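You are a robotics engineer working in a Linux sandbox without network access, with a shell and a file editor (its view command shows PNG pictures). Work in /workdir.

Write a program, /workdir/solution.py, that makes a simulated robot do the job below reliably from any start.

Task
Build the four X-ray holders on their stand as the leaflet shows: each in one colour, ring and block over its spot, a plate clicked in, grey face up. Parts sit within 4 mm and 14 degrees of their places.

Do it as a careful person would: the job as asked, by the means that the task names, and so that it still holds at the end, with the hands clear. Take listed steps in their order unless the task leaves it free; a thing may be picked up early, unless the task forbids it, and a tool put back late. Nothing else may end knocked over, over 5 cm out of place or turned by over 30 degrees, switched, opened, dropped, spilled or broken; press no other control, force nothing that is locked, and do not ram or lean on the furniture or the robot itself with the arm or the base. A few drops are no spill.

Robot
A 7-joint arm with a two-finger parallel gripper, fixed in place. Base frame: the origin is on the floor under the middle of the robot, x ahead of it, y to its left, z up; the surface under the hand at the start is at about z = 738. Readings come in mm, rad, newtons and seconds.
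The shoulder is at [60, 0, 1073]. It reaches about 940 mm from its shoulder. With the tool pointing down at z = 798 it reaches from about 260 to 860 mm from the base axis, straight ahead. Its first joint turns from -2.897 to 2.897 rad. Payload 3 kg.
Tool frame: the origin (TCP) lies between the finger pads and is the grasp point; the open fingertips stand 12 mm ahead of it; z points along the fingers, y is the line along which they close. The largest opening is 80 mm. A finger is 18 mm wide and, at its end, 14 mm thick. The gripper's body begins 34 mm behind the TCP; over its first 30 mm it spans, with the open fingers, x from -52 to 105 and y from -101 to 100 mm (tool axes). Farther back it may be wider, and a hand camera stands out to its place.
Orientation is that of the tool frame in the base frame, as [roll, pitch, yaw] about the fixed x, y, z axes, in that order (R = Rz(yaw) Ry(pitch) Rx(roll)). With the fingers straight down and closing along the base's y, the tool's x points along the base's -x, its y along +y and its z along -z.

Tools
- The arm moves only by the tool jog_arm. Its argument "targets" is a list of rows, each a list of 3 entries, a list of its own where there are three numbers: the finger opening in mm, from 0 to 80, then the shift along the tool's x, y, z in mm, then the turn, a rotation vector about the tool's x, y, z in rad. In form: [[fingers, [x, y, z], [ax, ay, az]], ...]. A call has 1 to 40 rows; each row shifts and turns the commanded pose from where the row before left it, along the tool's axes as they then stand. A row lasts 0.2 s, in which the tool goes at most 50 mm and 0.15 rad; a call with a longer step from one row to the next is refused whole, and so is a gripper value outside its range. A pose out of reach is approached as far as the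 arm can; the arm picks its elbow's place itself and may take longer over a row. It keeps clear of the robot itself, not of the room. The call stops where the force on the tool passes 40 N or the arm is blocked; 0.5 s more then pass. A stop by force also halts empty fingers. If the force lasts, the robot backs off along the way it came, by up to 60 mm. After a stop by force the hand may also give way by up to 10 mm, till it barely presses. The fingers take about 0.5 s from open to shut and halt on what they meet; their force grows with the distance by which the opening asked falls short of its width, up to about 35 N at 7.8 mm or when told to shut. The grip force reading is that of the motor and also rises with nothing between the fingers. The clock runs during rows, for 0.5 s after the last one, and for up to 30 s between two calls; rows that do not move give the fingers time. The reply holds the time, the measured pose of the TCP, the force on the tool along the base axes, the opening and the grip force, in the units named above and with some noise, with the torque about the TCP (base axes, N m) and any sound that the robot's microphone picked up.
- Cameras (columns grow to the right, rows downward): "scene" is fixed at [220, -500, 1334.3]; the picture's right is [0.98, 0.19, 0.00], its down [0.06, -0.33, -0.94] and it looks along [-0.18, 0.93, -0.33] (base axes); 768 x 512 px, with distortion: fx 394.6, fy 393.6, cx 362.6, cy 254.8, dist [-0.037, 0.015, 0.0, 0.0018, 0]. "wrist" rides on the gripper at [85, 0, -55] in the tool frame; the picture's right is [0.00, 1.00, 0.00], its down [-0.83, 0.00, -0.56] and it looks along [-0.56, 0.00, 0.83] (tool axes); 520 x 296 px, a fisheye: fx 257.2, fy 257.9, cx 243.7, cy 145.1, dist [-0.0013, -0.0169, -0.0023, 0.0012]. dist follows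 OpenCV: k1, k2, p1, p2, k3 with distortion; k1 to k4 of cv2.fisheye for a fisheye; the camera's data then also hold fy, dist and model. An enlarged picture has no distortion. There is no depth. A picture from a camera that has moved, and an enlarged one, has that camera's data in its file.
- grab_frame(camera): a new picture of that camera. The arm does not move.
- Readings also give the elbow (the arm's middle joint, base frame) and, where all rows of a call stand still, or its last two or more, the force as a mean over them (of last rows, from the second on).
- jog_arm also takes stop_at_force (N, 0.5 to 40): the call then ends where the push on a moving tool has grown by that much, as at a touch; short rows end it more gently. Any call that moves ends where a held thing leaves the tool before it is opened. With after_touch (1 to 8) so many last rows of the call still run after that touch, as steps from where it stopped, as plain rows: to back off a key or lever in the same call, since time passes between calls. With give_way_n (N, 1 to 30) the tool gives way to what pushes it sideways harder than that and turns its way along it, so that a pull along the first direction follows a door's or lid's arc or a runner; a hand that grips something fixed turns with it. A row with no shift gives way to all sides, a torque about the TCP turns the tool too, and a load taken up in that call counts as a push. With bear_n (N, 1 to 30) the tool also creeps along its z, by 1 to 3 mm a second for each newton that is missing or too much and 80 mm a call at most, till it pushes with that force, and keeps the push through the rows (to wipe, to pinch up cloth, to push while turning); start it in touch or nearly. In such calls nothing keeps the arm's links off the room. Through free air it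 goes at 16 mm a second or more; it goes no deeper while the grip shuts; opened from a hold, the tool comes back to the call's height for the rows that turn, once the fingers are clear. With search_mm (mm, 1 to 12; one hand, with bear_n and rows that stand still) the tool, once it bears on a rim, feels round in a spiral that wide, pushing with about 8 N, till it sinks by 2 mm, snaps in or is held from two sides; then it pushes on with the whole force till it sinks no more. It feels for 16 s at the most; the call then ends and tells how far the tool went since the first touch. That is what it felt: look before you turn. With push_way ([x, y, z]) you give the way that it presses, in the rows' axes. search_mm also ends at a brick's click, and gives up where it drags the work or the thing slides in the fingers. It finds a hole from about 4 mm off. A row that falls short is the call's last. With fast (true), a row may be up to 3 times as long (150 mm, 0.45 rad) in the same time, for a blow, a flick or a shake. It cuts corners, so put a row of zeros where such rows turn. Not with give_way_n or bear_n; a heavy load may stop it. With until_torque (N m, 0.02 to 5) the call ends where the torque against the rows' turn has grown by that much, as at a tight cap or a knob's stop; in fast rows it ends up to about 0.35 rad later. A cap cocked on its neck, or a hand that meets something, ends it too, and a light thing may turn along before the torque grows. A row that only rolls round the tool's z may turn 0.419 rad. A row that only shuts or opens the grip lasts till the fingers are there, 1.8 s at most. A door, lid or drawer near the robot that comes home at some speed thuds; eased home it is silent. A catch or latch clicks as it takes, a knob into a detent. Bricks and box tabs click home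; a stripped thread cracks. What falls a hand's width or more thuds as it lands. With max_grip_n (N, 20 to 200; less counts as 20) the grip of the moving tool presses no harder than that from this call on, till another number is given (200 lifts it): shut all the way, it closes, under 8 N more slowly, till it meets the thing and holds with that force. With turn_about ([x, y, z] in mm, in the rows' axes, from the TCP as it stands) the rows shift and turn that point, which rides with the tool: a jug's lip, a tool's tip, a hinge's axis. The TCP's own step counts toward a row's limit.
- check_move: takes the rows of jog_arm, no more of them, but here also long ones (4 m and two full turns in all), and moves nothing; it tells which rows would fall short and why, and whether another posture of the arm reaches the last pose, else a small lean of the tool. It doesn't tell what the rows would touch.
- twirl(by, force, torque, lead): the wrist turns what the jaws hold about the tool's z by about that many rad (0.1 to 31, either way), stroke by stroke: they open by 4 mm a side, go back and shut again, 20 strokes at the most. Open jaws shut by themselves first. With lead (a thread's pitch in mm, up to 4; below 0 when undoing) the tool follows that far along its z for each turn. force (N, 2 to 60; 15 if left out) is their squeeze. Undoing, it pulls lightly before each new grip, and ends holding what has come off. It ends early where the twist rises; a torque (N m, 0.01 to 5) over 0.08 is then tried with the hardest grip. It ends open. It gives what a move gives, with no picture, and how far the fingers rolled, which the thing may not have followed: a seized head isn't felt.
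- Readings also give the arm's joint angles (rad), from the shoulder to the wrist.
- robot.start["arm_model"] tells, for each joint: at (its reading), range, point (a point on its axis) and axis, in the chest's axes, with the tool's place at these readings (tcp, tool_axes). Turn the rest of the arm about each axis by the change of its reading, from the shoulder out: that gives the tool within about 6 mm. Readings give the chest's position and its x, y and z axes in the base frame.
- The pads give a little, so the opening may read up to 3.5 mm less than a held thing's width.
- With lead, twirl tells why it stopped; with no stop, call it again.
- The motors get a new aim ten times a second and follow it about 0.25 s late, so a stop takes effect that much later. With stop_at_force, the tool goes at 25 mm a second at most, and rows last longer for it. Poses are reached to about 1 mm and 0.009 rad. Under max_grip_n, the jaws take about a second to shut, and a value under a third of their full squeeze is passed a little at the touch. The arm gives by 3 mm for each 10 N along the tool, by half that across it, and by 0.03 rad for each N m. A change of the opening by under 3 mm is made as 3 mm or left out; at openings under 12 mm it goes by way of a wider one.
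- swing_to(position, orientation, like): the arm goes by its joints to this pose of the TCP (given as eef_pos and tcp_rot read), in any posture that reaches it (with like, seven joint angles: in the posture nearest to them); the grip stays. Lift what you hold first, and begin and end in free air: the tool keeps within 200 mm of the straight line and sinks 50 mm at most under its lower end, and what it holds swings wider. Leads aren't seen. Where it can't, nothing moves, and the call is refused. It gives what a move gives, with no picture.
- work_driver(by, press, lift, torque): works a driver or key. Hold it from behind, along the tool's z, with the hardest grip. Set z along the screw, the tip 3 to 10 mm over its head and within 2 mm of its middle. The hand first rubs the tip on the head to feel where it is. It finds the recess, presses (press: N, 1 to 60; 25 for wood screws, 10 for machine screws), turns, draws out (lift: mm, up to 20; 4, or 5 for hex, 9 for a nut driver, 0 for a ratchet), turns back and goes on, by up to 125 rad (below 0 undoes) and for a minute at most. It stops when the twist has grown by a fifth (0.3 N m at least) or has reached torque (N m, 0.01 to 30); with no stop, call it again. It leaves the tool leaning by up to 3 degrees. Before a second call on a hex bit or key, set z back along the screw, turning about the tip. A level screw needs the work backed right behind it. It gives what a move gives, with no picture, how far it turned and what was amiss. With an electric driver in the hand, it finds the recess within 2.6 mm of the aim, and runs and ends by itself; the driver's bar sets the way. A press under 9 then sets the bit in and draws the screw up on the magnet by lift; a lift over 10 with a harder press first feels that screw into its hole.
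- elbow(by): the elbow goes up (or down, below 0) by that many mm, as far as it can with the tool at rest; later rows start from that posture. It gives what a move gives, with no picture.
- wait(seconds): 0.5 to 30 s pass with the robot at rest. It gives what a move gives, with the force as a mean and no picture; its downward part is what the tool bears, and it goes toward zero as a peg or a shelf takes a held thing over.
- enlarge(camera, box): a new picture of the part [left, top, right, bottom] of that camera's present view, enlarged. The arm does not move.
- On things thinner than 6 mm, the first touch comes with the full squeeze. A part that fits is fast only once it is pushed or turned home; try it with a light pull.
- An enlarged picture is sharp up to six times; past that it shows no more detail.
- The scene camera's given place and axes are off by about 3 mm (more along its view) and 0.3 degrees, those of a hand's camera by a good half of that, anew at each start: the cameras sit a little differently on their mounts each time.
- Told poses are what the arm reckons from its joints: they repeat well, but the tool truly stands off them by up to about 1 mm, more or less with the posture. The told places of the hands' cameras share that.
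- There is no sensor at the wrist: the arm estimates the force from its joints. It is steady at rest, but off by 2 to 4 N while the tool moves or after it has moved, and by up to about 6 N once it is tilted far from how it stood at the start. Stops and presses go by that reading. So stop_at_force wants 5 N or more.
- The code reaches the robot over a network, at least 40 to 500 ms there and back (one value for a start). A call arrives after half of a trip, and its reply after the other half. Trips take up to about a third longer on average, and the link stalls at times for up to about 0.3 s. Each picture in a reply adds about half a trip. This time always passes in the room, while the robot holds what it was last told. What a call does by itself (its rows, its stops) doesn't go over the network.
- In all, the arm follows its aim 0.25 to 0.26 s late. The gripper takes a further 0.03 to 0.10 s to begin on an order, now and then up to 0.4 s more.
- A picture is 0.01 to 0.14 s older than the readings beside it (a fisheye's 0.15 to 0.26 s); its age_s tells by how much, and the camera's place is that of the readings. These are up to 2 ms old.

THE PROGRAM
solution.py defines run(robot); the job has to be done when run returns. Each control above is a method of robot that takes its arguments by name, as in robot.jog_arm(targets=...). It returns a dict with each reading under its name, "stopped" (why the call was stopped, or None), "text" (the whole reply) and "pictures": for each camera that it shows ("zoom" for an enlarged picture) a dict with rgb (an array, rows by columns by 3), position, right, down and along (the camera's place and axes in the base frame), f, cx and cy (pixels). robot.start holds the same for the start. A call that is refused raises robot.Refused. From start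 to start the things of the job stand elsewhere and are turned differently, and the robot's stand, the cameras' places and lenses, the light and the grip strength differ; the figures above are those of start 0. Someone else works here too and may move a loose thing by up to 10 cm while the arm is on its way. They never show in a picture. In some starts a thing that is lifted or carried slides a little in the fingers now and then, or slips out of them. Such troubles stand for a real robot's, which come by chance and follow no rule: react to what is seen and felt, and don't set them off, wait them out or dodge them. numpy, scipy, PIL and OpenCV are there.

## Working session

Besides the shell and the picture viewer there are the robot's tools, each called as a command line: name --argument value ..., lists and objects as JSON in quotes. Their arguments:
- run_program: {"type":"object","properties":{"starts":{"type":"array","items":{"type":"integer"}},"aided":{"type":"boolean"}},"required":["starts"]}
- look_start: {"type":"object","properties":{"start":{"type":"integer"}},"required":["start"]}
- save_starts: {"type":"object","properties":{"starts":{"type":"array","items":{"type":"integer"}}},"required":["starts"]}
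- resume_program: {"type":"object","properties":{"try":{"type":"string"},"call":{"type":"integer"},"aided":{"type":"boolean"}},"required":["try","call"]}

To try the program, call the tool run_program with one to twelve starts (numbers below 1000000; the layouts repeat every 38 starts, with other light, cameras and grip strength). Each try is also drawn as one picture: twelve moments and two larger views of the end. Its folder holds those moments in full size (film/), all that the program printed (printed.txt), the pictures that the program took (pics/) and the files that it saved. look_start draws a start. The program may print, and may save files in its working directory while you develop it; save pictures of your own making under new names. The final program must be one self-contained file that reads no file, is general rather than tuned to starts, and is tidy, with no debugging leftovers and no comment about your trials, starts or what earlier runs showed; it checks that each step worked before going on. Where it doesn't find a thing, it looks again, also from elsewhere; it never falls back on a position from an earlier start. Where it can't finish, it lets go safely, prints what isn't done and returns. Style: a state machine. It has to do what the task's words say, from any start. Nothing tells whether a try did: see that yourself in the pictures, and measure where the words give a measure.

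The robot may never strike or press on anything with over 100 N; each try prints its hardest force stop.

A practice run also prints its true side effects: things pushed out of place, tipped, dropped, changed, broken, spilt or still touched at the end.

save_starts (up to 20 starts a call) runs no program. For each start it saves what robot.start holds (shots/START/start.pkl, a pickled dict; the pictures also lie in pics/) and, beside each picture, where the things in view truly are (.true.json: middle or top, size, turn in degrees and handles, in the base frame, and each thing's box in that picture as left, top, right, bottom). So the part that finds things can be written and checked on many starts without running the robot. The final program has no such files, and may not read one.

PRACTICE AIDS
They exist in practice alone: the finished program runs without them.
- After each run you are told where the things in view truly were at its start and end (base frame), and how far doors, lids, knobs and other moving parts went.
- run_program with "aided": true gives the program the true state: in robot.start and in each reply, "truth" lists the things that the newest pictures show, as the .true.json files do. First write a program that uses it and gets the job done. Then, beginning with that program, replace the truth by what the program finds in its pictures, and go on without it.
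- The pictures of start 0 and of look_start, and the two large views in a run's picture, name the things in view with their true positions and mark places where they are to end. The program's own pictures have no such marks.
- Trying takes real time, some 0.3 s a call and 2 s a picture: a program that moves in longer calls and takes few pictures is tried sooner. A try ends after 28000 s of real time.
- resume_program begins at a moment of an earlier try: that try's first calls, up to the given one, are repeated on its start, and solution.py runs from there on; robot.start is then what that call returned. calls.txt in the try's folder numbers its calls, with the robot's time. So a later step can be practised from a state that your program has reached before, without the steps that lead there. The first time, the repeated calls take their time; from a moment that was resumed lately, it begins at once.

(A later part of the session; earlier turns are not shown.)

run_program --starts '[1,2,3]' --aided true

```text
start 1: the program ran to its end; ended at 1511 s after 918 calls; force stops 0; side effects: none; picture: runs/015_start1/film.png
truly, at the start (base frame, mm): teal collared arm middle [571.0, 393.0, 816.0], turned -57.0 degrees; teal aiming ring middle [806.0, 238.0, 762.0], turned -57.0 degrees; teal holder block middle [760.0, 127.0, 760.0], turned 9.0 degrees; orange collared arm middle [508.0, 353.0, 816.0], turned -57.0 degrees; orange aiming ring middle [512.0, 643.0, 762.0], turned -46.0 degrees; orange holder block middle [533.0, 178.0, 759.0], turned 178.0 degrees; purple collared arm middle [536.0, 448.0, 816.0], turned -57.0 degrees; purple aiming ring middle [902.0, 97.0, 752.0], turned 180.0 degrees; purple holder block middle [488.0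, 506.0, 760.0], turned -99.0 degrees; green collared arm middle [472.0, 408.0, 816.0], turned -57.0 degrees; green aiming ring middle [582.0, 588.0, 762.0], turned -57.0 degrees; green holder block middle [430.0, 589.0, 760.0], turned -179.0 degrees; sleeved plate middle [619.0, 317.0, 764.0], turned -57.0 degrees; sleeved plate middle [552.0, 274.0, 764.0], turned -57.0 degrees; sleeved plate middle [660.0, 254.0, 764.0], turned -57.0 degrees; sleeved plate middle [592.0, 211.0, 764.0], turned -57.0 degrees
truly, at the end (base frame, mm): teal collared arm middle [646.0, 521.0, 830.0], turned -57.0 degrees; teal aiming ring middle [621.0, 504.0, 828.0], turned -57.0 degrees; teal holder block middle [623.0, 505.0, 888.0], turned -57.0 degrees; orange collared arm middle [688.0, 455.0, 830.0], turned -57.0 degrees; orange aiming ring middle [663.0, 439.0, 828.0], turned -57.0 degrees; orange holder block middle [638.0, 100.0, 775.0], turned 165.0 degrees; purple collared arm middle [730.0, 390.0, 830.0], turned -147.0 degrees; purple aiming ring middle [704.0, 374.0, 828.0], turned -57.0 degrees; purple holder block middle [706.0, 375.0, 888.0], turned -57.0 degrees; green collared arm middle [772.0, 324.0, 830.0], turned -147.0 degrees; green aiming ring middle [747.0, 308.0, 828.0], turned -57.0 degrees; green holder block middle [423.0, 459.0, 775.0], turned -132.0 degrees; sleeved plate middle [698.0, 370.0, 904.0], turned -57.0 degrees; sleeved plate middle [615.0, 500.0, 904.0], turned -57.0 degrees; sleeved plate middle [660.0, 254.0, 764.0], turned -57.0 degrees; sleeved plate middle [592.0, 211.0, 764.0], turned -57.0 degrees
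CARRY, the green holder's block: the arm stopped on its way
Not done: the orange holder's block; the orange holder's plate; the green holder's block; the green holder's plate

start 2: the program ran to its end; ended at 2624 s after 1729 calls; force stops 0; side effects: none; picture: runs/015_start2/film.png
truly, at the start (base frame, mm): teal collared arm middle [370.0, 449.0, 817.0], turned -37.0 degrees; teal aiming ring middle [645.0, 386.0, 764.0], turned -37.0 degrees; teal holder block middle [695.0, 207.0, 760.0], turned 177.0 degrees; orange collared arm middle [325.0, 389.0, 817.0], turned -37.0 degrees; orange aiming ring middle [250.0, 704.0, 764.0], turned 147.0 degrees; orange holder block middle [556.0, 326.0, 761.0], turned 168.0 degrees; purple collared arm middle [318.0, 488.0, 817.0], turned -37.0 degrees; purple aiming ring middle [736.0, 306.0, 764.0], turned -125.0 degrees; purple holder block middle [238.0, 531.0, 779.0], turned -37.0 degrees; green collared arm middle [273.0, 427.0, 817.0], turned -37.0 degrees; green aiming ring middle [312.0, 635.0, 764.0], turned -37.0 degrees; green holder block middle [211.0, 427.0, 761.0], turned 11.0 degrees; sleeved plate middle [442.0, 395.0, 765.0], turned -37.0 degrees; sleeved plate middle [395.0, 331.0, 765.0], turned -37.0 degrees; sleeved plate middle [502.0, 350.0, 765.0], turned -37.0 degrees; sleeved plate middle [455.0, 286.0, 765.0], turned -37.0 degrees
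truly, at the end (base frame, mm): teal collared arm middle [396.0, 594.0, 831.0], turned -37.0 degrees; teal aiming ring middle [377.0, 570.0, 830.0], turned -38.0 degrees; teal holder block middle [284.0, 481.0, 761.0], turned -20.0 degrees; orange collared arm middle [458.0, 548.0, 831.0], turned -37.0 degrees; orange aiming ring middle [439.0, 524.0, 829.0], turned -37.0 degrees; orange holder block middle [440.0, 526.0, 890.0], turned -37.0 degrees; purple collared arm middle [522.0, 502.0, 831.0], turned -35.0 degrees; purple aiming ring middle [548.0, 485.0, 830.0], turned 57.0 degrees; purple holder block middle [545.0, 487.0, 890.0], turned 57.0 degrees; green collared arm middle [584.0, 454.0, 831.0], turned -126.0 degrees; green aiming ring middle [569.0, 428.0, 830.0], turned -30.0 degrees; green holder block middle [521.0, 215.0, 761.0], turned -57.0 degrees; sleeved plate middle [462.0, 434.0, 764.0], turned -77.0 degrees; sleeved plate middle [395.0, 331.0, 765.0], turned -37.0 degrees; sleeved plate middle [503.0, 350.0, 765.0], turned -37.0 degrees; sleeved plate middle [435.0, 519.0, 905.0], turned -37.0 degrees
CARRY, the purple holder's block: the arm stopped on its way
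LAY_DOWN, the teal holder's block: swing_to was refused: it found no way there; nothing moved
LAY_DOWN, the teal holder's block: swing_to was refused: it found no way there; nothing moved
LAY_DOWN, the teal holder's block: swing_to was refused: it found no way there; nothing moved
LAY_DOWN, the teal holder's block: swing_to was refused: it found no way there; nothing moved
LAY_DOWN, the teal holder's block: swing_to was refused: it found no way there; nothing moved
SEARCH, the purple holder's ring: it is nowhere to be seen
SEARCH, the purple holder's ring: it is nowhere to be seen
SEARCH, the purple holder's ring: it is nowhere to be seen
STOPPED by dev

start 3: the program ran to its end; ended at 1237 s after 727 calls; force stops 0; side effects: none; picture: runs/015_start3/film.png
truly, at the start (base frame, mm): teal collared arm middle [390.0, 490.0, 821.0], turned -32.0 degrees; teal aiming ring middle [669.0, 450.0, 768.0], turned -32.0 degrees; teal holder block middle [722.0, 291.0, 765.0], turned -7.0 degrees; orange collared arm middle [350.0, 427.0, 821.0], turned -32.0 degrees; orange aiming ring middle [239.0, 720.0, 768.0], turned -32.0 degrees; orange holder block middle [559.0, 277.0, 765.0], turned -31.0 degrees; purple collared arm middle [335.0, 525.0, 821.0], turned -32.0 degrees; purple aiming ring middle [838.0, 392.0, 758.0], turned -177.0 degrees; purple holder block middle [252.0, 562.0, 783.0], turned -32.0 degrees; green collared arm middle [295.0, 461.0, 821.0], turned -32.0 degrees; green aiming ring middle [317.0, 671.0, 768.0], turned -32.0 degrees; green holder block middle [139.0, 593.0, 765.0], turned -166.0 degrees; sleeved plate middle [466.0, 442.0, 769.0], turned -32.0 degrees; sleeved plate middle [423.0, 375.0, 769.0],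 turned -32.0 degrees; sleeved plate middle [529.0, 402.0, 769.0], turned -32.0 degrees; sleeved plate middle [487.0, 335.0, 769.0], turned -32.0 degrees
truly, at the end (base frame, mm): teal collared arm middle [404.0, 638.0, 835.0], turned -32.0 degrees; teal aiming ring middle [387.0, 613.0, 834.0], turned -32.0 degrees; teal holder block middle [388.0, 615.0, 894.0], turned -32.0 degrees; orange collared arm middle [470.0, 597.0, 835.0], turned -32.0 degrees; orange aiming ring middle [454.0, 571.0, 834.0], turned -32.0 degrees; orange holder block middle [456.0, 572.0, 894.0], turned -32.0 degrees; purple collared arm middle [536.0, 555.0, 835.0], turned -32.0 degrees; purple aiming ring middle [520.0, 529.0, 834.0], turned -32.0 degrees; purple holder block middle [522.0, 531.0, 894.0], turned -32.0 degrees; green collared arm middle [602.0, 514.0, 835.0], turned -32.0 degrees; green aiming ring middle [585.0, 488.0, 834.0], turned -32.0 degrees; green holder block middle [586.0, 490.0, 894.0], turned -32.0 degrees; sleeved plate middle [517.0, 523.0, 909.0], turned -32.0 degrees; sleeved plate middle [383.0, 607.0, 909.0], turned -32.0 degrees; sleeved plate middle [581.0, 482.0, 909.0], turned -32.0 degrees; sleeved plate middle [451.0, 564.0, 909.0], turned -32.0 degrees
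LAY_DOWN, the green holder's ring: the arm stopped on its way
GRASP, the green holder's ring: the fingers met something
CARRY, the green holder's ring: the arm stopped on its way
All four holders are built.
```

```bash
cd /workdir && wc -l src/*.py && cat src/00_head.py src/10_geom.py src/20_model.py
```

```text
   17 src/00_head.py
  178 src/10_geom.py
  210 src/20_model.py
  149 src/30_vision.py
  248 src/32_fit.py
  167 src/40_arm.py
  150 src/50_plan.py
  342 src/60_job.py
  106 src/90_dev.py
   18 src/e1.py
   40 src/e2.py
   12 src/e3.py
   36 src/e4.py
   19 src/e4h.py
    4 src/e5.py
   22 src/xkin.py
   67 src/xlib.py
 1785 total
"""Builds the four X-ray holders on their stand: arms, then rings, then blocks, then plates.

The hand camera finds each part by fitting its outline. Once the stand is found, all poses are in
the mat's frame: origin on the mat under the middle of the socket row, x along that row to the
right, y away from the robot, z up. Lengths are in mm.
"""

import enum
import functools
import itertools
from collections import namedtuple

import cv2
import numpy as np
from scipy.spatial import ConvexHull, cKDTree
from scipy.spatial.transform import Rotation

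# ---------------------------------------------------------------- geometry

X, Y, Z = np.eye(3)
rad = np.radians
norm = np.linalg.norm


def unit(v):
    return v / (norm(v, axis=-1, keepdims=True) + 1e-12)


def shift(x=0.0, y=0.0, z=0.0):
    """Poses are 4 x 4 matrices, in mm."""
    T = np.eye(4)
    T[:3, 3] = x, y, z
    return T


def turn(vector):
    T = np.eye(4)
    T[:3, :3] = cv2.Rodrigues(np.array(vector, float))[0]
    return T


def inv(T):
    return np.linalg.inv(T)


def place(T, points):
    return np.asarray(points, float) @ T[:3, :3].T + T[:3, 3]


def rotvec(T):
    return Rotation.from_matrix(T[:3, :3]).as_rotvec()


def nudge(step):
    """The pose of a shift (first three numbers) and a turn (last three)."""
    return shift(*step[:3]) @ turn(step[3:6])


def twist(T):
    return np.r_[T[:3, 3], rotvec(T)]


def about(point, T):
    """The motion T, taken about a point."""
    return shift(*point) @ T @ shift(*-np.asarray(point, float))


def apart(A, B, point=(0, 0, 0)):
    """How far two poses differ: mm at a point of the body, and degrees."""
    return norm(place(A, point) - place(B, point)), np.degrees(norm(rotvec(inv(A) @ B)))


def angle(a, b):
    """Degrees between unit vectors."""
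    return np.degrees(np.arccos(np.clip(np.sum(a * b, -1), -1, 1)))


def between(A, B, s):
    return A @ nudge(twist(inv(A) @ B) * s)


def tip_onto(a, b):
    """The shortest turn that takes direction a to direction b."""
    axis = np.cross(a, b)
    if norm(axis) < 1e-9:
        axis = np.cross(a, X if abs(a[0]) < 0.9 else Y) * 1e-10
    return turn(axis / norm(axis) * np.arctan2(norm(axis), np.dot(a, b)))


def box(x0, x1, y0, y1, z0, z1):
    return np.array([(x, y, z) for x in (x0, x1) for y in (y0, y1) for z in (z0, z1)], float)


def lathe(profile, sides=24, at=(0, 0)):
    """The corners of a body turned about z; the profile lists (radius, z)."""
    a = (np.arange(sides) + 0.5) * 2 * np.pi / sides
    return np.vstack([np.c_[at[0] + r * np.cos(a), at[1] + r * np.sin(a), z + 0 * a] for r, z in profile])


def slab(half_x, half_y, corner, z0, z1):
    """The corners of a flat box with rounded corners."""
    points = lathe([(corner, z0), (corner, z1)], 20)
    return points + np.sign(points) * [half_x - corner, half_y - corner, 0]


def hoop(inner, outer, height, centre_y, sides=36):
    points = lathe([(inner, 0), (outer, 0), (inner, height), (outer, height)], sides, (0, centre_y))
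    points = points.reshape(4, sides, 3)
    return [np.vstack([points[:, k - 1], points[:, k]]) for k in range(sides)]


def skin(pieces, step):
    """Points on the faces of convex pieces, about a step apart."""
    points = list(pieces)
    for piece in pieces:
        for a, b, c in piece[ConvexHull(piece).simplices]:
            s, t = np.meshgrid(*(np.linspace(0, 1, int(1.5 * norm(e - a) / step) + 2) for e in (b, c)))
            inside = s + t <= 1
            points.append(a + np.outer(s[inside], b - a) + np.outer(t[inside], c - a))
    points = np.vstack(points)
    return points[np.unique((points / step).round(), axis=0, return_index=True)[1]]


def sphere(count):
    """Directions spread evenly all round."""
    z = (np.arange(count) + 0.5) / count * 2 - 1
    a = np.arange(count) * np.pi * (3 - 5 ** 0.5)
    return np.c_[np.sqrt(1 - z * z) * np.cos(a), np.sqrt(1 - z * z) * np.sin(a), z]


class Shape:
    """A rigid body made of convex pieces, with points sampled along its edges."""

    def __init__(self, pieces, step=1.5, per_edge=1):
        self.pieces = pieces
        self.corners = np.vstack(pieces)
        self.middle = (self.corners.min(0) + self.corners.max(0)) / 2
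        self.radius = norm(self.corners - self.middle, axis=1).max()
        planes, ends, shares, faces, first = [], [], [], [], 0
        for piece in pieces:
            hull = ConvexHull(piece)
            planes.append(np.unique(hull.equations.round(5), axis=0))
            for i, neighbours in enumerate(hull.neighbors):
                for k, j in enumerate(neighbours):
                    normals = hull.equations[[i, j], :3]
                    if j < i or normals[0] @ normals[1] > 0.9999:
                        continue
                    a, b = np.delete(hull.simplices[i], k)
                    count = max(per_edge, round(norm(piece[a] - piece[b]) / step))
                    ends += [(first + a, first + b)] * count
                    shares += list((np.arange(count) + 0.5) / count)
                    faces += [normals] * count
            first += len(piece)
        self.planes = np.vstack(planes)
        self.starts = np.cumsum([0] + [len(p) for p in planes[:-1]])
        self.ends, self.shares, self.faces = np.array(ends), np.array(shares)[:, None], np.array(faces)
        a, b = self.corners[self.ends.T]
        self.points, self.tangents = a + (b - a) * self.shares, unit(b - a)

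    def hit(self, eye, points):
        """Where the rays from the eye first meet the body: 1 is at the points, inf is nowhere."""
        slope = (points - eye) @ self.planes[:, :3].T + 1e-12
        at = -(self.planes[:, :3] @ eye + self.planes[:, 3]) / slope
        enter = np.maximum.reduceat(np.where(slope < 0, at, 0), self.starts, axis=1)
        leave = np.minimum.reduceat(np.where(slope > 0, at, np.inf), self.starts, axis=1)
        return np.where(enter < leave, enter, np.inf).min(1)

    def distance(self, points):
        """A lower bound of the points' distances from the body; below 0 inside it."""
        over = points @ self.planes[:, :3].T + self.planes[:, 3]
        return np.maximum.reduceat(over, self.starts, axis=1).min(1)

    def outline(self, eye, margin=0.6):
        """The points of the outline as seen from the eye, and their outward directions."""
        sight = unit(self.points - eye)
        facing = np.einsum("nkj,nj->nk", self.faces, sight)
        on = facing[:, 0] * facing[:, 1] < 0
        points, out = self.points[on], unit(np.cross(self.tangents[on], sight[on]))
        out *= np.sign(np.einsum("nkj,nj->n", self.faces[on], out))[:, None]
        free = np.isinf(self.hit(eye, points + 0.03 * out))
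        points, out = points[free], out[free]
        free = np.isinf(self.hit(eye, points + margin * out))
        return points[free], out[free]


def hidden(bodies, eye, points):
    """Which points the bodies, each a shape and its pose, hide from the eye."""
    behind, sight = np.zeros(len(points), bool), unit(points - eye)
    for shape, pose in bodies:
        near = norm(np.cross(sight, place(pose, shape.middle) - eye), axis=1) < shape.radius
        if near.any():
            behind[near] |= shape.hit(place(inv(pose), eye), place(inv(pose), points[near])) < 1
    return behind


# ---------------------------------------------------------------- the hand, the mat and the parts

def prism(profile, half_width):
    """The corners of a body drawn along y; the profile lists (x, z)."""
    return np.array([(x, y, z) for x, z in profile for y in (-half_width, half_width)], float)


PAD_MIDDLE = 5.0
PAD_SPOTS = [(0, 6.5, 0), (0, 3, 2), (0, 9, 6), (0, 10.5, 14), (-7, 10, 18), (7, 10, 18)]
FINGER = Shape([box(-9, 9, 0, 14.5, -6, 12),
                np.vstack([box(-9.5, 9.5, 8, 15, -7, -6), box(-11, 11, 12, 26, -34, -22)])], step=5)
PALM = Shape([prism([(-19, -34), (19, -34), (-22, -42), (22, -42), (-32, -115), (32, -115)], 103),
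              box(-52, -28, -17, 17, -82, -46),
              prism([(78, -65), (97, -51), (111, -72), (92, -85)], 14),
              prism([(28, -90), (32, -101), (83, -66), (88, -77)], 6),
              box(-45, 45, -90, 45, -165, -108),
              lathe([(55, -270), (55, -160)], 8)], step=20)

BENCH_Z, STAND_Z, SOCKET_Z, ARM_TOP_Z = -10.0, 14.0, 49.7, 139.0
SOCKETS_X = (-117.0, -39.0, 39.0, 117.0)
SPOT_Y, SPOT_RADIUS = -41.0, 25.0
SOCKET = box(-7.9, 7.9, -7.9, 7.9, STAND_Z, SOCKET_Z)
SPOT = lathe([(SPOT_RADIUS, STAND_Z - 0.05), (SPOT_RADIUS, STAND_Z)], 48, (0, SPOT_Y))
STATIONS = [Shape([SOCKET + x * X, SPOT + x * X], step=2.5) for x in SOCKETS_X]
ARM_CUPS = [np.array([x, y, 0.0]) for y in (-208, -133) for x in (-115, -50)]
PLATE_RESTS = [np.array([x, y, 0.0]) for y in (-213, -133) for x in (40, 115)]
PEGS = [np.array([x, -118, 0.0]) for x in (-285, -205, 205, 285)]
FIXTURES = Shape([box(-8, 8, -8, 8, 0, 22.5) + at for at in ARM_CUPS]
                 + [box(-10, 10, -15, 15, 0, 8.8) + at for at in PLATE_RESTS]
                 + [box(-2, 2, -2, 2, 0, 28) + at for at in PEGS], step=20)
LEAFLET_ZONE = np.vstack([box(-205, 250, 62, 64, -10, -9), box(-205, 250, 208, 240, 262, 263)])
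TUB_ZONE = box(-590, -238, 56, 200, -10, 95)
FIXED_POINTS = np.vstack([skin(FIXTURES.pieces, 3), skin([LEAFLET_ZONE, TUB_ZONE], 12)])
WALL_X = 570.0


def ground(points, margin=0.0):
    """The height of the bench, mat or stand under the points."""
    x, y = np.abs(points[..., 0]) - margin, points[..., 1]
    on_mat = (x < 337.5) & (np.abs(y + 113.5) - margin < 158.5)
    on_stand = (x < 155) & (np.abs(y + 28.5) - margin < 46)
    return np.where(on_stand, STAND_Z, np.where(on_mat, 0.0, BENCH_Z))


Grip = namedtuple("Grip", "point closing width cost leans", defaults=[None])
Grasp = namedtuple("Grasp", "tool width cost final")


class Kind:
    """One kind of part.

    pieces, weight_at, folds: its convex pieces, its centre of gravity and its symmetry about z.
    looks, under: the shapes seen in pictures, upright and upside down, each with its colour
        (None for the holder's own).
    seat, play: its place over the socket's foot, and how loosely it sits there.
    slack: how far a guess of its pose may be off, along and about its axes.
    lead, release, funnel: how high over the seat it enters and is let go, and how far off it may enter.
    grips: where the pads can hold it. Those to mount it by list the least, best and most degrees
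        by which the hand may lean toward the robot.
    push: the tool's pose and opening for pressing it home with the fingertips.
    bottom, back: it is easiest to take with these directions down and away from the robot.
    """

    def __init__(self, name, pieces, looks, seat, play, under=None, slack=(6, 6, 6, 0.3, 0.3, 0.3),
                 weight_at=(0, 0, 0), folds=1, lead=0, release=0, funnel=1.5, grips=(), push=None, bottom=-Z, back=Y):
        self.name, self.looks, self.under = name, looks, under or looks
        self.seat, self.play, self.slack = shift(*seat), play, slack
        self.lead, self.release, self.funnel = lead, release, funnel
        self.grips, self.push, self.bottom, self.back = grips, push, bottom, back
        self.solid = Shape(pieces, step=6)
        self.fine, self.coarse = skin(pieces, 1.4), skin(pieces, 3)
        self.symmetries = [turn(Z * 2 * np.pi * k / folds) for k in range(folds)]
        self.downs, self.landings, self.doubts, self.rests = find_rests(self.solid.corners - weight_at)

    def grasps(self):
        """The tool poses, in the part's axes, at which the pads hold it and nothing else touches it."""
        grasps = []
        for grip, side, (x, z, cost) in itertools.product(self.grips, (1, -1), PAD_SPOTS):
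            axes = shift(*grip.point)
            axes[:3, :3] = np.c_[side * np.cross(grip.closing, Z), -side * grip.closing, -Z]
            for lean in range(-180, 180, 6 if grip.leans else 12):
                tool = axes @ turn(-Y * rad(lean)) @ shift(-x, 0, -z)
                points = place(inv(tool), self.coarse)
                if all(finger_room(points, grip.width + gap) > 0.7 for gap in (2, 14)) and PALM.distance(points).min() > 4:
                    final = bool(grip.leans) and side == 1 and grip.leans[0] <= lean <= grip.leans[2]
                    off = 0.3 * abs(lean - grip.leans[1]) if final else 0
                    grasps.append(Grasp(tool, grip.width, grip.cost + cost + off, final))
        return grasps


def find_rests(corners):
    """How a body settles: directions that may point down, where each ends and how doubtful that is, and the usual ends."""
    downs = np.vstack([sphere(1500), unit(np.unique(ConvexHull(corners).equations.round(4), axis=0)[:, :3])])
    heights, neighbours = (downs @ corners.T).max(1), cKDTree(downs).query_ball_point(downs, 0.2)
    lower = np.array([near[heights[near].argmin()] for near in neighbours])
    for _ in range(6):
        lower = lower[lower]
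    doubts = np.array([(downs[lower[near]] @ downs[end] < 0.7).mean() for near, end in zip(neighbours, lower)])
    ends, counts = np.unique(lower[:1500], return_counts=True)
    return downs, downs[lower], doubts, list(downs[ends[counts > 50]])


def finger_room(points, opening):
    """The distance of points (in tool axes) from the fingers."""
    return FINGER.distance(np.c_[points[:, 0], np.abs(points[:, 1]) - opening / 2, points[:, 2]]).min(initial=99)


def socket_kind():
    return Kind("socket", [SOCKET, SPOT], [(Shape([SOCKET, SPOT]), None)], seat=(0, 0, 0),
                play=(1.5, 1.5, 0.2, 0.001, 0.001, 0.005), weight_at=(0, 0, 20))


def fingertips_at(point, lean=0):
    """The tool's pose with its fingertips on a point, or their near edge if it leans toward the robot."""
    return shift(*point) @ turn(Z * np.pi / 2) @ turn(Y * rad(180 - lean)) @ shift(-9 if lean else 0, 0, -12)


def arm_kind():
    collar = lathe([(4.3, 40.9), (5.7, 41.5), (6.35, 43), (6.35, 51.8), (5.7, 53.3), (4.3, 53.9)])
    shaft = np.vstack([box(-1.9, 1.9, -1.9, 1.9, 0, 123), box(-1, 1, -1, 1, 124, 125)])
    looks = [(Shape([collar], step=0.7, per_edge=2), None), (Shape([shaft], step=2.5, per_edge=6), "metal")]
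    grips = [Grip((0, 0, z), X, 4, (109 - z) / 4, (-20, 18, 96)) for z in (109, 94, 80, 68)]
    grips.append(Grip((0, 0, 47.5), X, 13, 5))
    return Kind("arm", [collar, shaft], looks, seat=(0, 0, STAND_Z), play=(0.5, 0.5, 0.3, 0.012, 0.012, 0.002),
                slack=(3, 3, 3, 0.06, 0.06, 0.002), weight_at=(0, 0, 60), folds=4, lead=SOCKET_Z - STAND_Z,
                funnel=3, grips=grips, push=(fingertips_at((4, 0, 125)), 0), bottom=Y, back=-Z)


def ring_kind():
    pieces = hoop(26.15, 31.05, 6, -36) + [box(-5.9, 5.9, -6, 6, 0, 18)]
    grips = [Grip((0, 1.5, 13.5), X, 12, 0, (-12, 15, 36)), Grip((0, 3.5, 9), X, 12, 4), Grip((0, 0, 13.5), Y, 12, 2)]
    for a in rad(np.arange(-240, 61, 30)):
        way = np.array([np.cos(a), np.sin(a), 0])
        grips.append(Grip(27.8 * way + [0, -36, 3], way, 6.5, 1))
    return Kind("ring", pieces, [(Shape(pieces, step=2), None)], seat=(0, 0, 67), play=(1, 1, 1, 0.05, 0.05, 0.1),
                weight_at=(0, -25, 4.7), lead=ARM_TOP_Z - 67, release=27, grips=grips,
                push=(fingertips_at((0, 1, 18), 42), 6))


def block_kind():
    low, top = 30.35, 33.0
    pieces = [box(-10.95, 10.95, -5.9, 5.9, 0, top), box(-10.95, 10.95, -12.5, -5, low, top),
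              box(-15, 15, -22.9, -11.5, low, top), box(-15, 15, -60.5, -49.1, low, top)]
    for s in (-1, 1):
        pieces.append(box(10 * s, 15 * s, -50, -22, low, top))
        pieces.append(np.array([(x, -36 + s * y, top + z) for x in (-9.05, 9.05)
                                for y, z in ((24.5, 0), (24.5, 4.8), (23.2, 4.8), (21.9, 2.8), (21.9, 0))]))
        for y in (-51.5, -20.5):
            pieces.append(box(14 * s, 19.45 * s, y - 2.4, y + 2.4, low, top))
            pieces.append(box(17.1 * s, 19.45 * s, y - 2.4, y + 2.4, top, top + 3))
    grips = [Grip((0, 1, 21), X, 22, 0, (-30, 6, 24)), Grip((0, 0, 7), X, 22, 2), Grip((0, -36, 31.7), X, 30, 6)]
    grips += [Grip((x, 0, z), Y, 12, 2) for x in (-5, 5) for z in (7, 16)]
    return Kind("block", pieces, [(Shape(pieces), None)], seat=(0, 0, 116.8), play=(1, 1, 0.3, 0.03, 0.03, 0.05),
                weight_at=(0, -10.5, 21), lead=ARM_TOP_Z - 116.8, grips=grips, push=(fingertips_at((0, 0, top)), 0),
                bottom=unit(np.array([0, -0.49, -0.87])))


def plate_kind():
    sleeve = slab(16.5, 21.5, 5, -1.5, 1.5)
    looks = [(Shape([slab(12.1, 17.1, 3.2, 1.5, 1.55)], step=0.7), "light")]
    grips = [Grip((0, 0, 0), X, 33, 0, (-6, 0, 24)), Grip((0, -12, 0), X, 33, 2), Grip((0, 12, 0), X, 33, 2),
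             Grip((0, 0, 0), Y, 43, 3)]
    return Kind("plate", [sleeve], looks, under=[(Shape([sleeve], step=0.7), "dark")], seat=(0, -36, 151.4),
                play=(2, 2, 2, 0.1, 0.1, 0.1), slack=(6, 6, 6, 0.1, 0.1, 0.3), folds=2, lead=5, funnel=0.7,
                grips=grips, push=(fingertips_at((0, 0, 1.5)), 0))


STATION = socket_kind()
ARM, RING, BLOCK, PLATE = STEPS = arm_kind(), ring_kind(), block_kind(), plate_kind()


class Part:
    """A part of the set, the part that it is mounted on, and what is known of it now."""

    def __init__(self, kind, colour, base=None, pose=None):
        self.kind, self.colour, self.base, self.pose = kind, colour, base, pose
        self.done = base is None
        self.pressed = kind is not PLATE
        self.tries = 0

    def __str__(self):
        return f"the {self.colour} holder's {self.kind.name}"

    def looks(self, pose):
        return [(shape, own or self.colour) for shape, own in (self.kind.looks if pose[2, 2] > 0 else self.kind.under)]

    def seat(self):
        return self.base.pose @ inv(self.base.kind.seat) @ self.kind.seat

    def middle(self):
        return place(self.pose, self.kind.solid.middle)

    def is_in_line(self):
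        """Whether it stands in or straight over its seat, turned the right way."""
        off, degrees = inv(self.seat()) @ self.pose, min(apart(self.seat(), self.pose @ s)[1] for s in self.kind.symmetries)
        return norm(off[:2, 3]) < 2.2 and off[2, 3] < self.kind.lead and degrees < 9

    def is_home(self):
        return self.is_in_line() and abs(self.pose[2, 3] - self.seat()[2, 3]) < (1.4 if self.kind is PLATE else 2.2)


def holder(colour, pose):
    """The socket at that pose and the four parts that are built up on it."""
    socket = Part(STATION, colour, pose=pose)
    arm = Part(ARM, colour, socket)
    block = Part(BLOCK, colour, arm)
    return [socket, arm, Part(RING, colour, arm), block, Part(PLATE, colour, block)]
```

```bash
cd /workdir && cat src/50_plan.py
```

```text
# ---------------------------------------------------------------- planning the moves

FINGER_SKIN, PALM_SKIN = np.vstack([FINGER.corners, skin(FINGER.pieces, 6)]), np.vstack([PALM.corners, skin(PALM.pieces, 16)])
NO_LOAD = np.zeros((0, 3))
STANDOFF = 45.0
Pick = namedtuple("Pick", "cost grasp pose opening")
Tumble = namedtuple("Tumble", "cost down landing drop")


def up(pose, height):
    return shift(z=height) @ pose


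def tilt(tool):
    return angle(tool[..., :3, 2], -Z)


def finger_points(opening):
    points = FINGER_SKIN + Y * opening / 2
    return np.vstack([points, points * [1, -1, 1]])


class Room:
    """The free space among the fixed things and those parts whose places are known."""

    def __init__(self, hand, parts):
        self.hand = hand
        points = np.vstack([FIXED_POINTS] + [place(part.pose, part.kind.coarse) for part in parts])
        self.points = points[points[:, 2] > ground(points) + 0.7]
        self.bodies = [(FIXTURES, np.eye(4))] + [(part.kind.solid, part.pose) for part in parts]
        self.tree = cKDTree(self.points)

    def around(self, points):
        """The points' distance from the nearest thing."""
        return self.tree.query(points, distance_upper_bound=90)[0].min(initial=90)

    def for_hand(self, tool, opening, load=NO_LOAD):
        """The clearance of the hand and its load. Fingertips may brush the ground; the palm keeps off."""
        near = place(inv(tool), self.points)
        near = near[((near > [-80, -130, -300]) & (near < [140, 130, 40])).all(1)]
        fingers, palm, load = (place(tool, points) for points in (finger_points(opening), PALM_SKIN, load))
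        return min(finger_room(near[np.abs(near[:, 0]) < 40], opening), PALM.distance(near).min(initial=99) - 3,
                   (fingers[:, 2] - ground(fingers, 1)).min() + 1.8, (palm[:, 2] - ground(palm, 8)).min() - 3,
                   WALL_X - np.abs(palm[:, 0]).max(), self.around(load), (load[:, 2] - ground(load)).min(initial=99))

    def open_above(self, tool, opening, margin):
        """Whether the hand can come straight down to a pose with that clearance."""
        return all(self.for_hand(up(tool, height), opening) > margin for height in range(0, 141, 20))

    def travel(self, goal, opening, load=NO_LOAD):
        """Takes the hand up, across and down to a pose, by the lowest way that is clear."""
        hand = self.hand
        for height in range(0, 361, 30):
            start, end = (up(pose, max(0, height - pose[2, 3])) for pose in (hand.aim, goal))
            first, last = hand.reaches([start, end])[0]
            shares = np.linspace(0, 1, 2 + int(norm((last - first) * [700, 600, 600, 400, 250, 250, 120]) / 12))
            way = inv(hand.frame) @ forward(first + np.outer(shares, last - first))[0]
            if all(self.for_hand(pose, hand.width, load) > 15 for pose in way):
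                break
        if start[2, 3] > hand.aim[2, 3]:
            hand.go(start)
        hand.swing(end, last)
        hand.opening = opening
        hand.go(goal, rest=3)

    def viewpoint(self, point, heading, slope, distance, hiders):
        """A clear tool pose that sees the point from about that heading and slope off the vertical (degrees)."""
        options = sorted(itertools.product(range(-120, 121, 20), (0, -12, 12, -24, 24), (0, 50, 100, 180)),
                         key=lambda option: abs(option[0]) + abs(option[1]) + option[2] / 3)
        poses = []
        for swerve, dip, farther in options:
            pose = turn(Z * rad(heading + swerve)) @ turn(Y * rad(CAMERA_SLOPE - slope - dip)) @ POINTING_DOWN
            poses.append(shift(*(point - place(pose @ MOUNT, Z * (distance + farther)))) @ pose)
        blind = None
        for pose, easy in zip(poses, self.hand.reaches(poses)[1]):
            if easy and self.open_above(pose, 80, 20):
                if not hidden(hiders, place(pose, MOUNT[:3, 3]), point[None]).any():
                    return pose
                blind = pose if blind is None else blind
        if blind is None:
            raise Setback("there is no place to look from")
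        return blind

    def picks(self, kind, lying, grasps, margin):
        """Yields the ways in which the hand can take a part that lies at that pose, the likeliest first."""
        options = [(grasp, lying @ symmetry) for symmetry in kind.symmetries for grasp in grasps]
        tools = np.array([pose @ grasp.tool for grasp, pose in options]).reshape(-1, 4, 4)
        upright = np.nonzero(tilt(tools) < 75)[0]
        if not len(upright):
            return
        joints, easy = self.hand.reaches(tools[upright])
        easy &= self.hand.reaches(up(tools[upright] @ shift(z=-STANDOFF), 130))[1]
        costs = [options[k][0].cost + 0.1 * tilt(tools[k]) + abs(q[6] + 0.8) for k, q in zip(upright, joints)]
        for cost, k in sorted(zip(np.array(costs)[easy], upright[easy])):
            (grasp, pose), tool = options[k], tools[k]
            best, shut = None, self.for_hand(tool, grasp.width + 2)
            for gap in (14, 9, 5):
                opening, room = min(grasp.width + gap, 80), shut
                for back in (0, 6, 14, 24, 35):
                    room = min(room, self.for_hand(tool @ shift(z=-back), opening)) if room > margin else room
                pick = Pick(cost + 2 * max(0, 4 - room) + 0.6 * (14 - gap), grasp, pose, opening)
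                if room > margin and (best is None or pick.cost < best.cost):
                    best = pick
            if best and self.open_above(tool @ shift(z=-STANDOFF), best.opening, 4):
                yield best

    def mounting(self, part, grasps):
        """Those of the grasps by which the hand can bring the part into its seat."""
        tools = part.seat() @ np.array([grasp.tool for grasp in grasps])
        low, high = up(tools, part.kind.release), up(tools, part.kind.lead + 22)
        easy = self.hand.reaches(low)[1] & self.hand.reaches(high)[1]
        return [grasp for grasp, tool, ok in zip(grasps, low, easy) if ok and self.open_above(tool, grasp.width + 10, 1)]

    def lay_down_pose(self, kind, grasp, next_grasps):
        """A pose for the held part over a clear place of the mat, from which it can be taken better."""
        tool, tumble = grasp.tool, best_tumble(kind, grasp)
        held = tip_onto(tumble.down, -Z) @ shift(*-kind.solid.middle)
        landed = tip_onto(held[:3, :3] @ tumble.landing, -Z) @ held
        held, landed = (up(pose, drop - place(pose, kind.solid.corners)[:, 2].min())
                        for pose, drop in ((held, tumble.drop), (landed, 0)))
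        spots = [np.array([x, y, 0.0]) for x in range(-290, 291, 20) for y in range(-230, 0, 20)]
        spots = sorted((spot for spot in spots if ground(spot, 45) == 0), key=lambda spot: (
            0.03 * norm(spot - self.hand.pose[:3, 3]) + 0.08 * norm(spot - self.hand.shoulder())
            - min(self.around([spot + 10 * Z]), kind.solid.radius + 20)))
        for spot in spots[:16]:
            places = [shift(*spot) @ turn(Z * yaw) for yaw in rad(np.arange(0, 360, 20))]
            places.sort(key=lambda at: angle((at @ landed)[:3, :3] @ kind.back, self.hand.outward(spot)))
            for at, easy in zip(places, self.hand.reaches(np.array(places) @ held @ tool)[1]):
                points = place(at @ held, kind.coarse)
                if not easy or ground(points, -3).any() or ground(points, 10).any() or self.around(points) < 10:
                    continue
                if self.open_above(at @ held @ tool, grasp.width + 10, 1.2) and (
                        angle(tumble.landing, kind.bottom) > 25 or any(self.picks(kind, at @ landed, next_grasps, 1.5))):
                    return at @ held
        return None


def best_tumble(kind, grasp):
    """How to let go of a part that is held like that, so that it settles as near to upright as it can."""
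    level = np.nonzero(kind.downs @ grasp.tool[:3, 2] > 0.3)[0]
    downs, landings, finger = kind.downs[level], kind.landings[level], FINGER.corners + Y * (grasp.width / 2 + 5)
    body, fingers, palm = ((downs @ points.T).max(1) for points in (
        kind.solid.corners, place(grasp.tool, np.vstack([finger, finger * [1, -1, 1]])), place(grasp.tool, PALM.corners)))
    drops = np.maximum(0, np.maximum(fingers, palm + 6) - body)
    costs = (3 * angle(landings, kind.bottom) + 0.7 * angle(downs, landings) + 300 * kind.doubts[level]
             + 1.5 * drops + 0.3 * angle(downs, grasp.tool[:3, 2]))
    k = costs.argmin()
    return Tumble(costs[k], downs[k], landings[k], drops[k])
```

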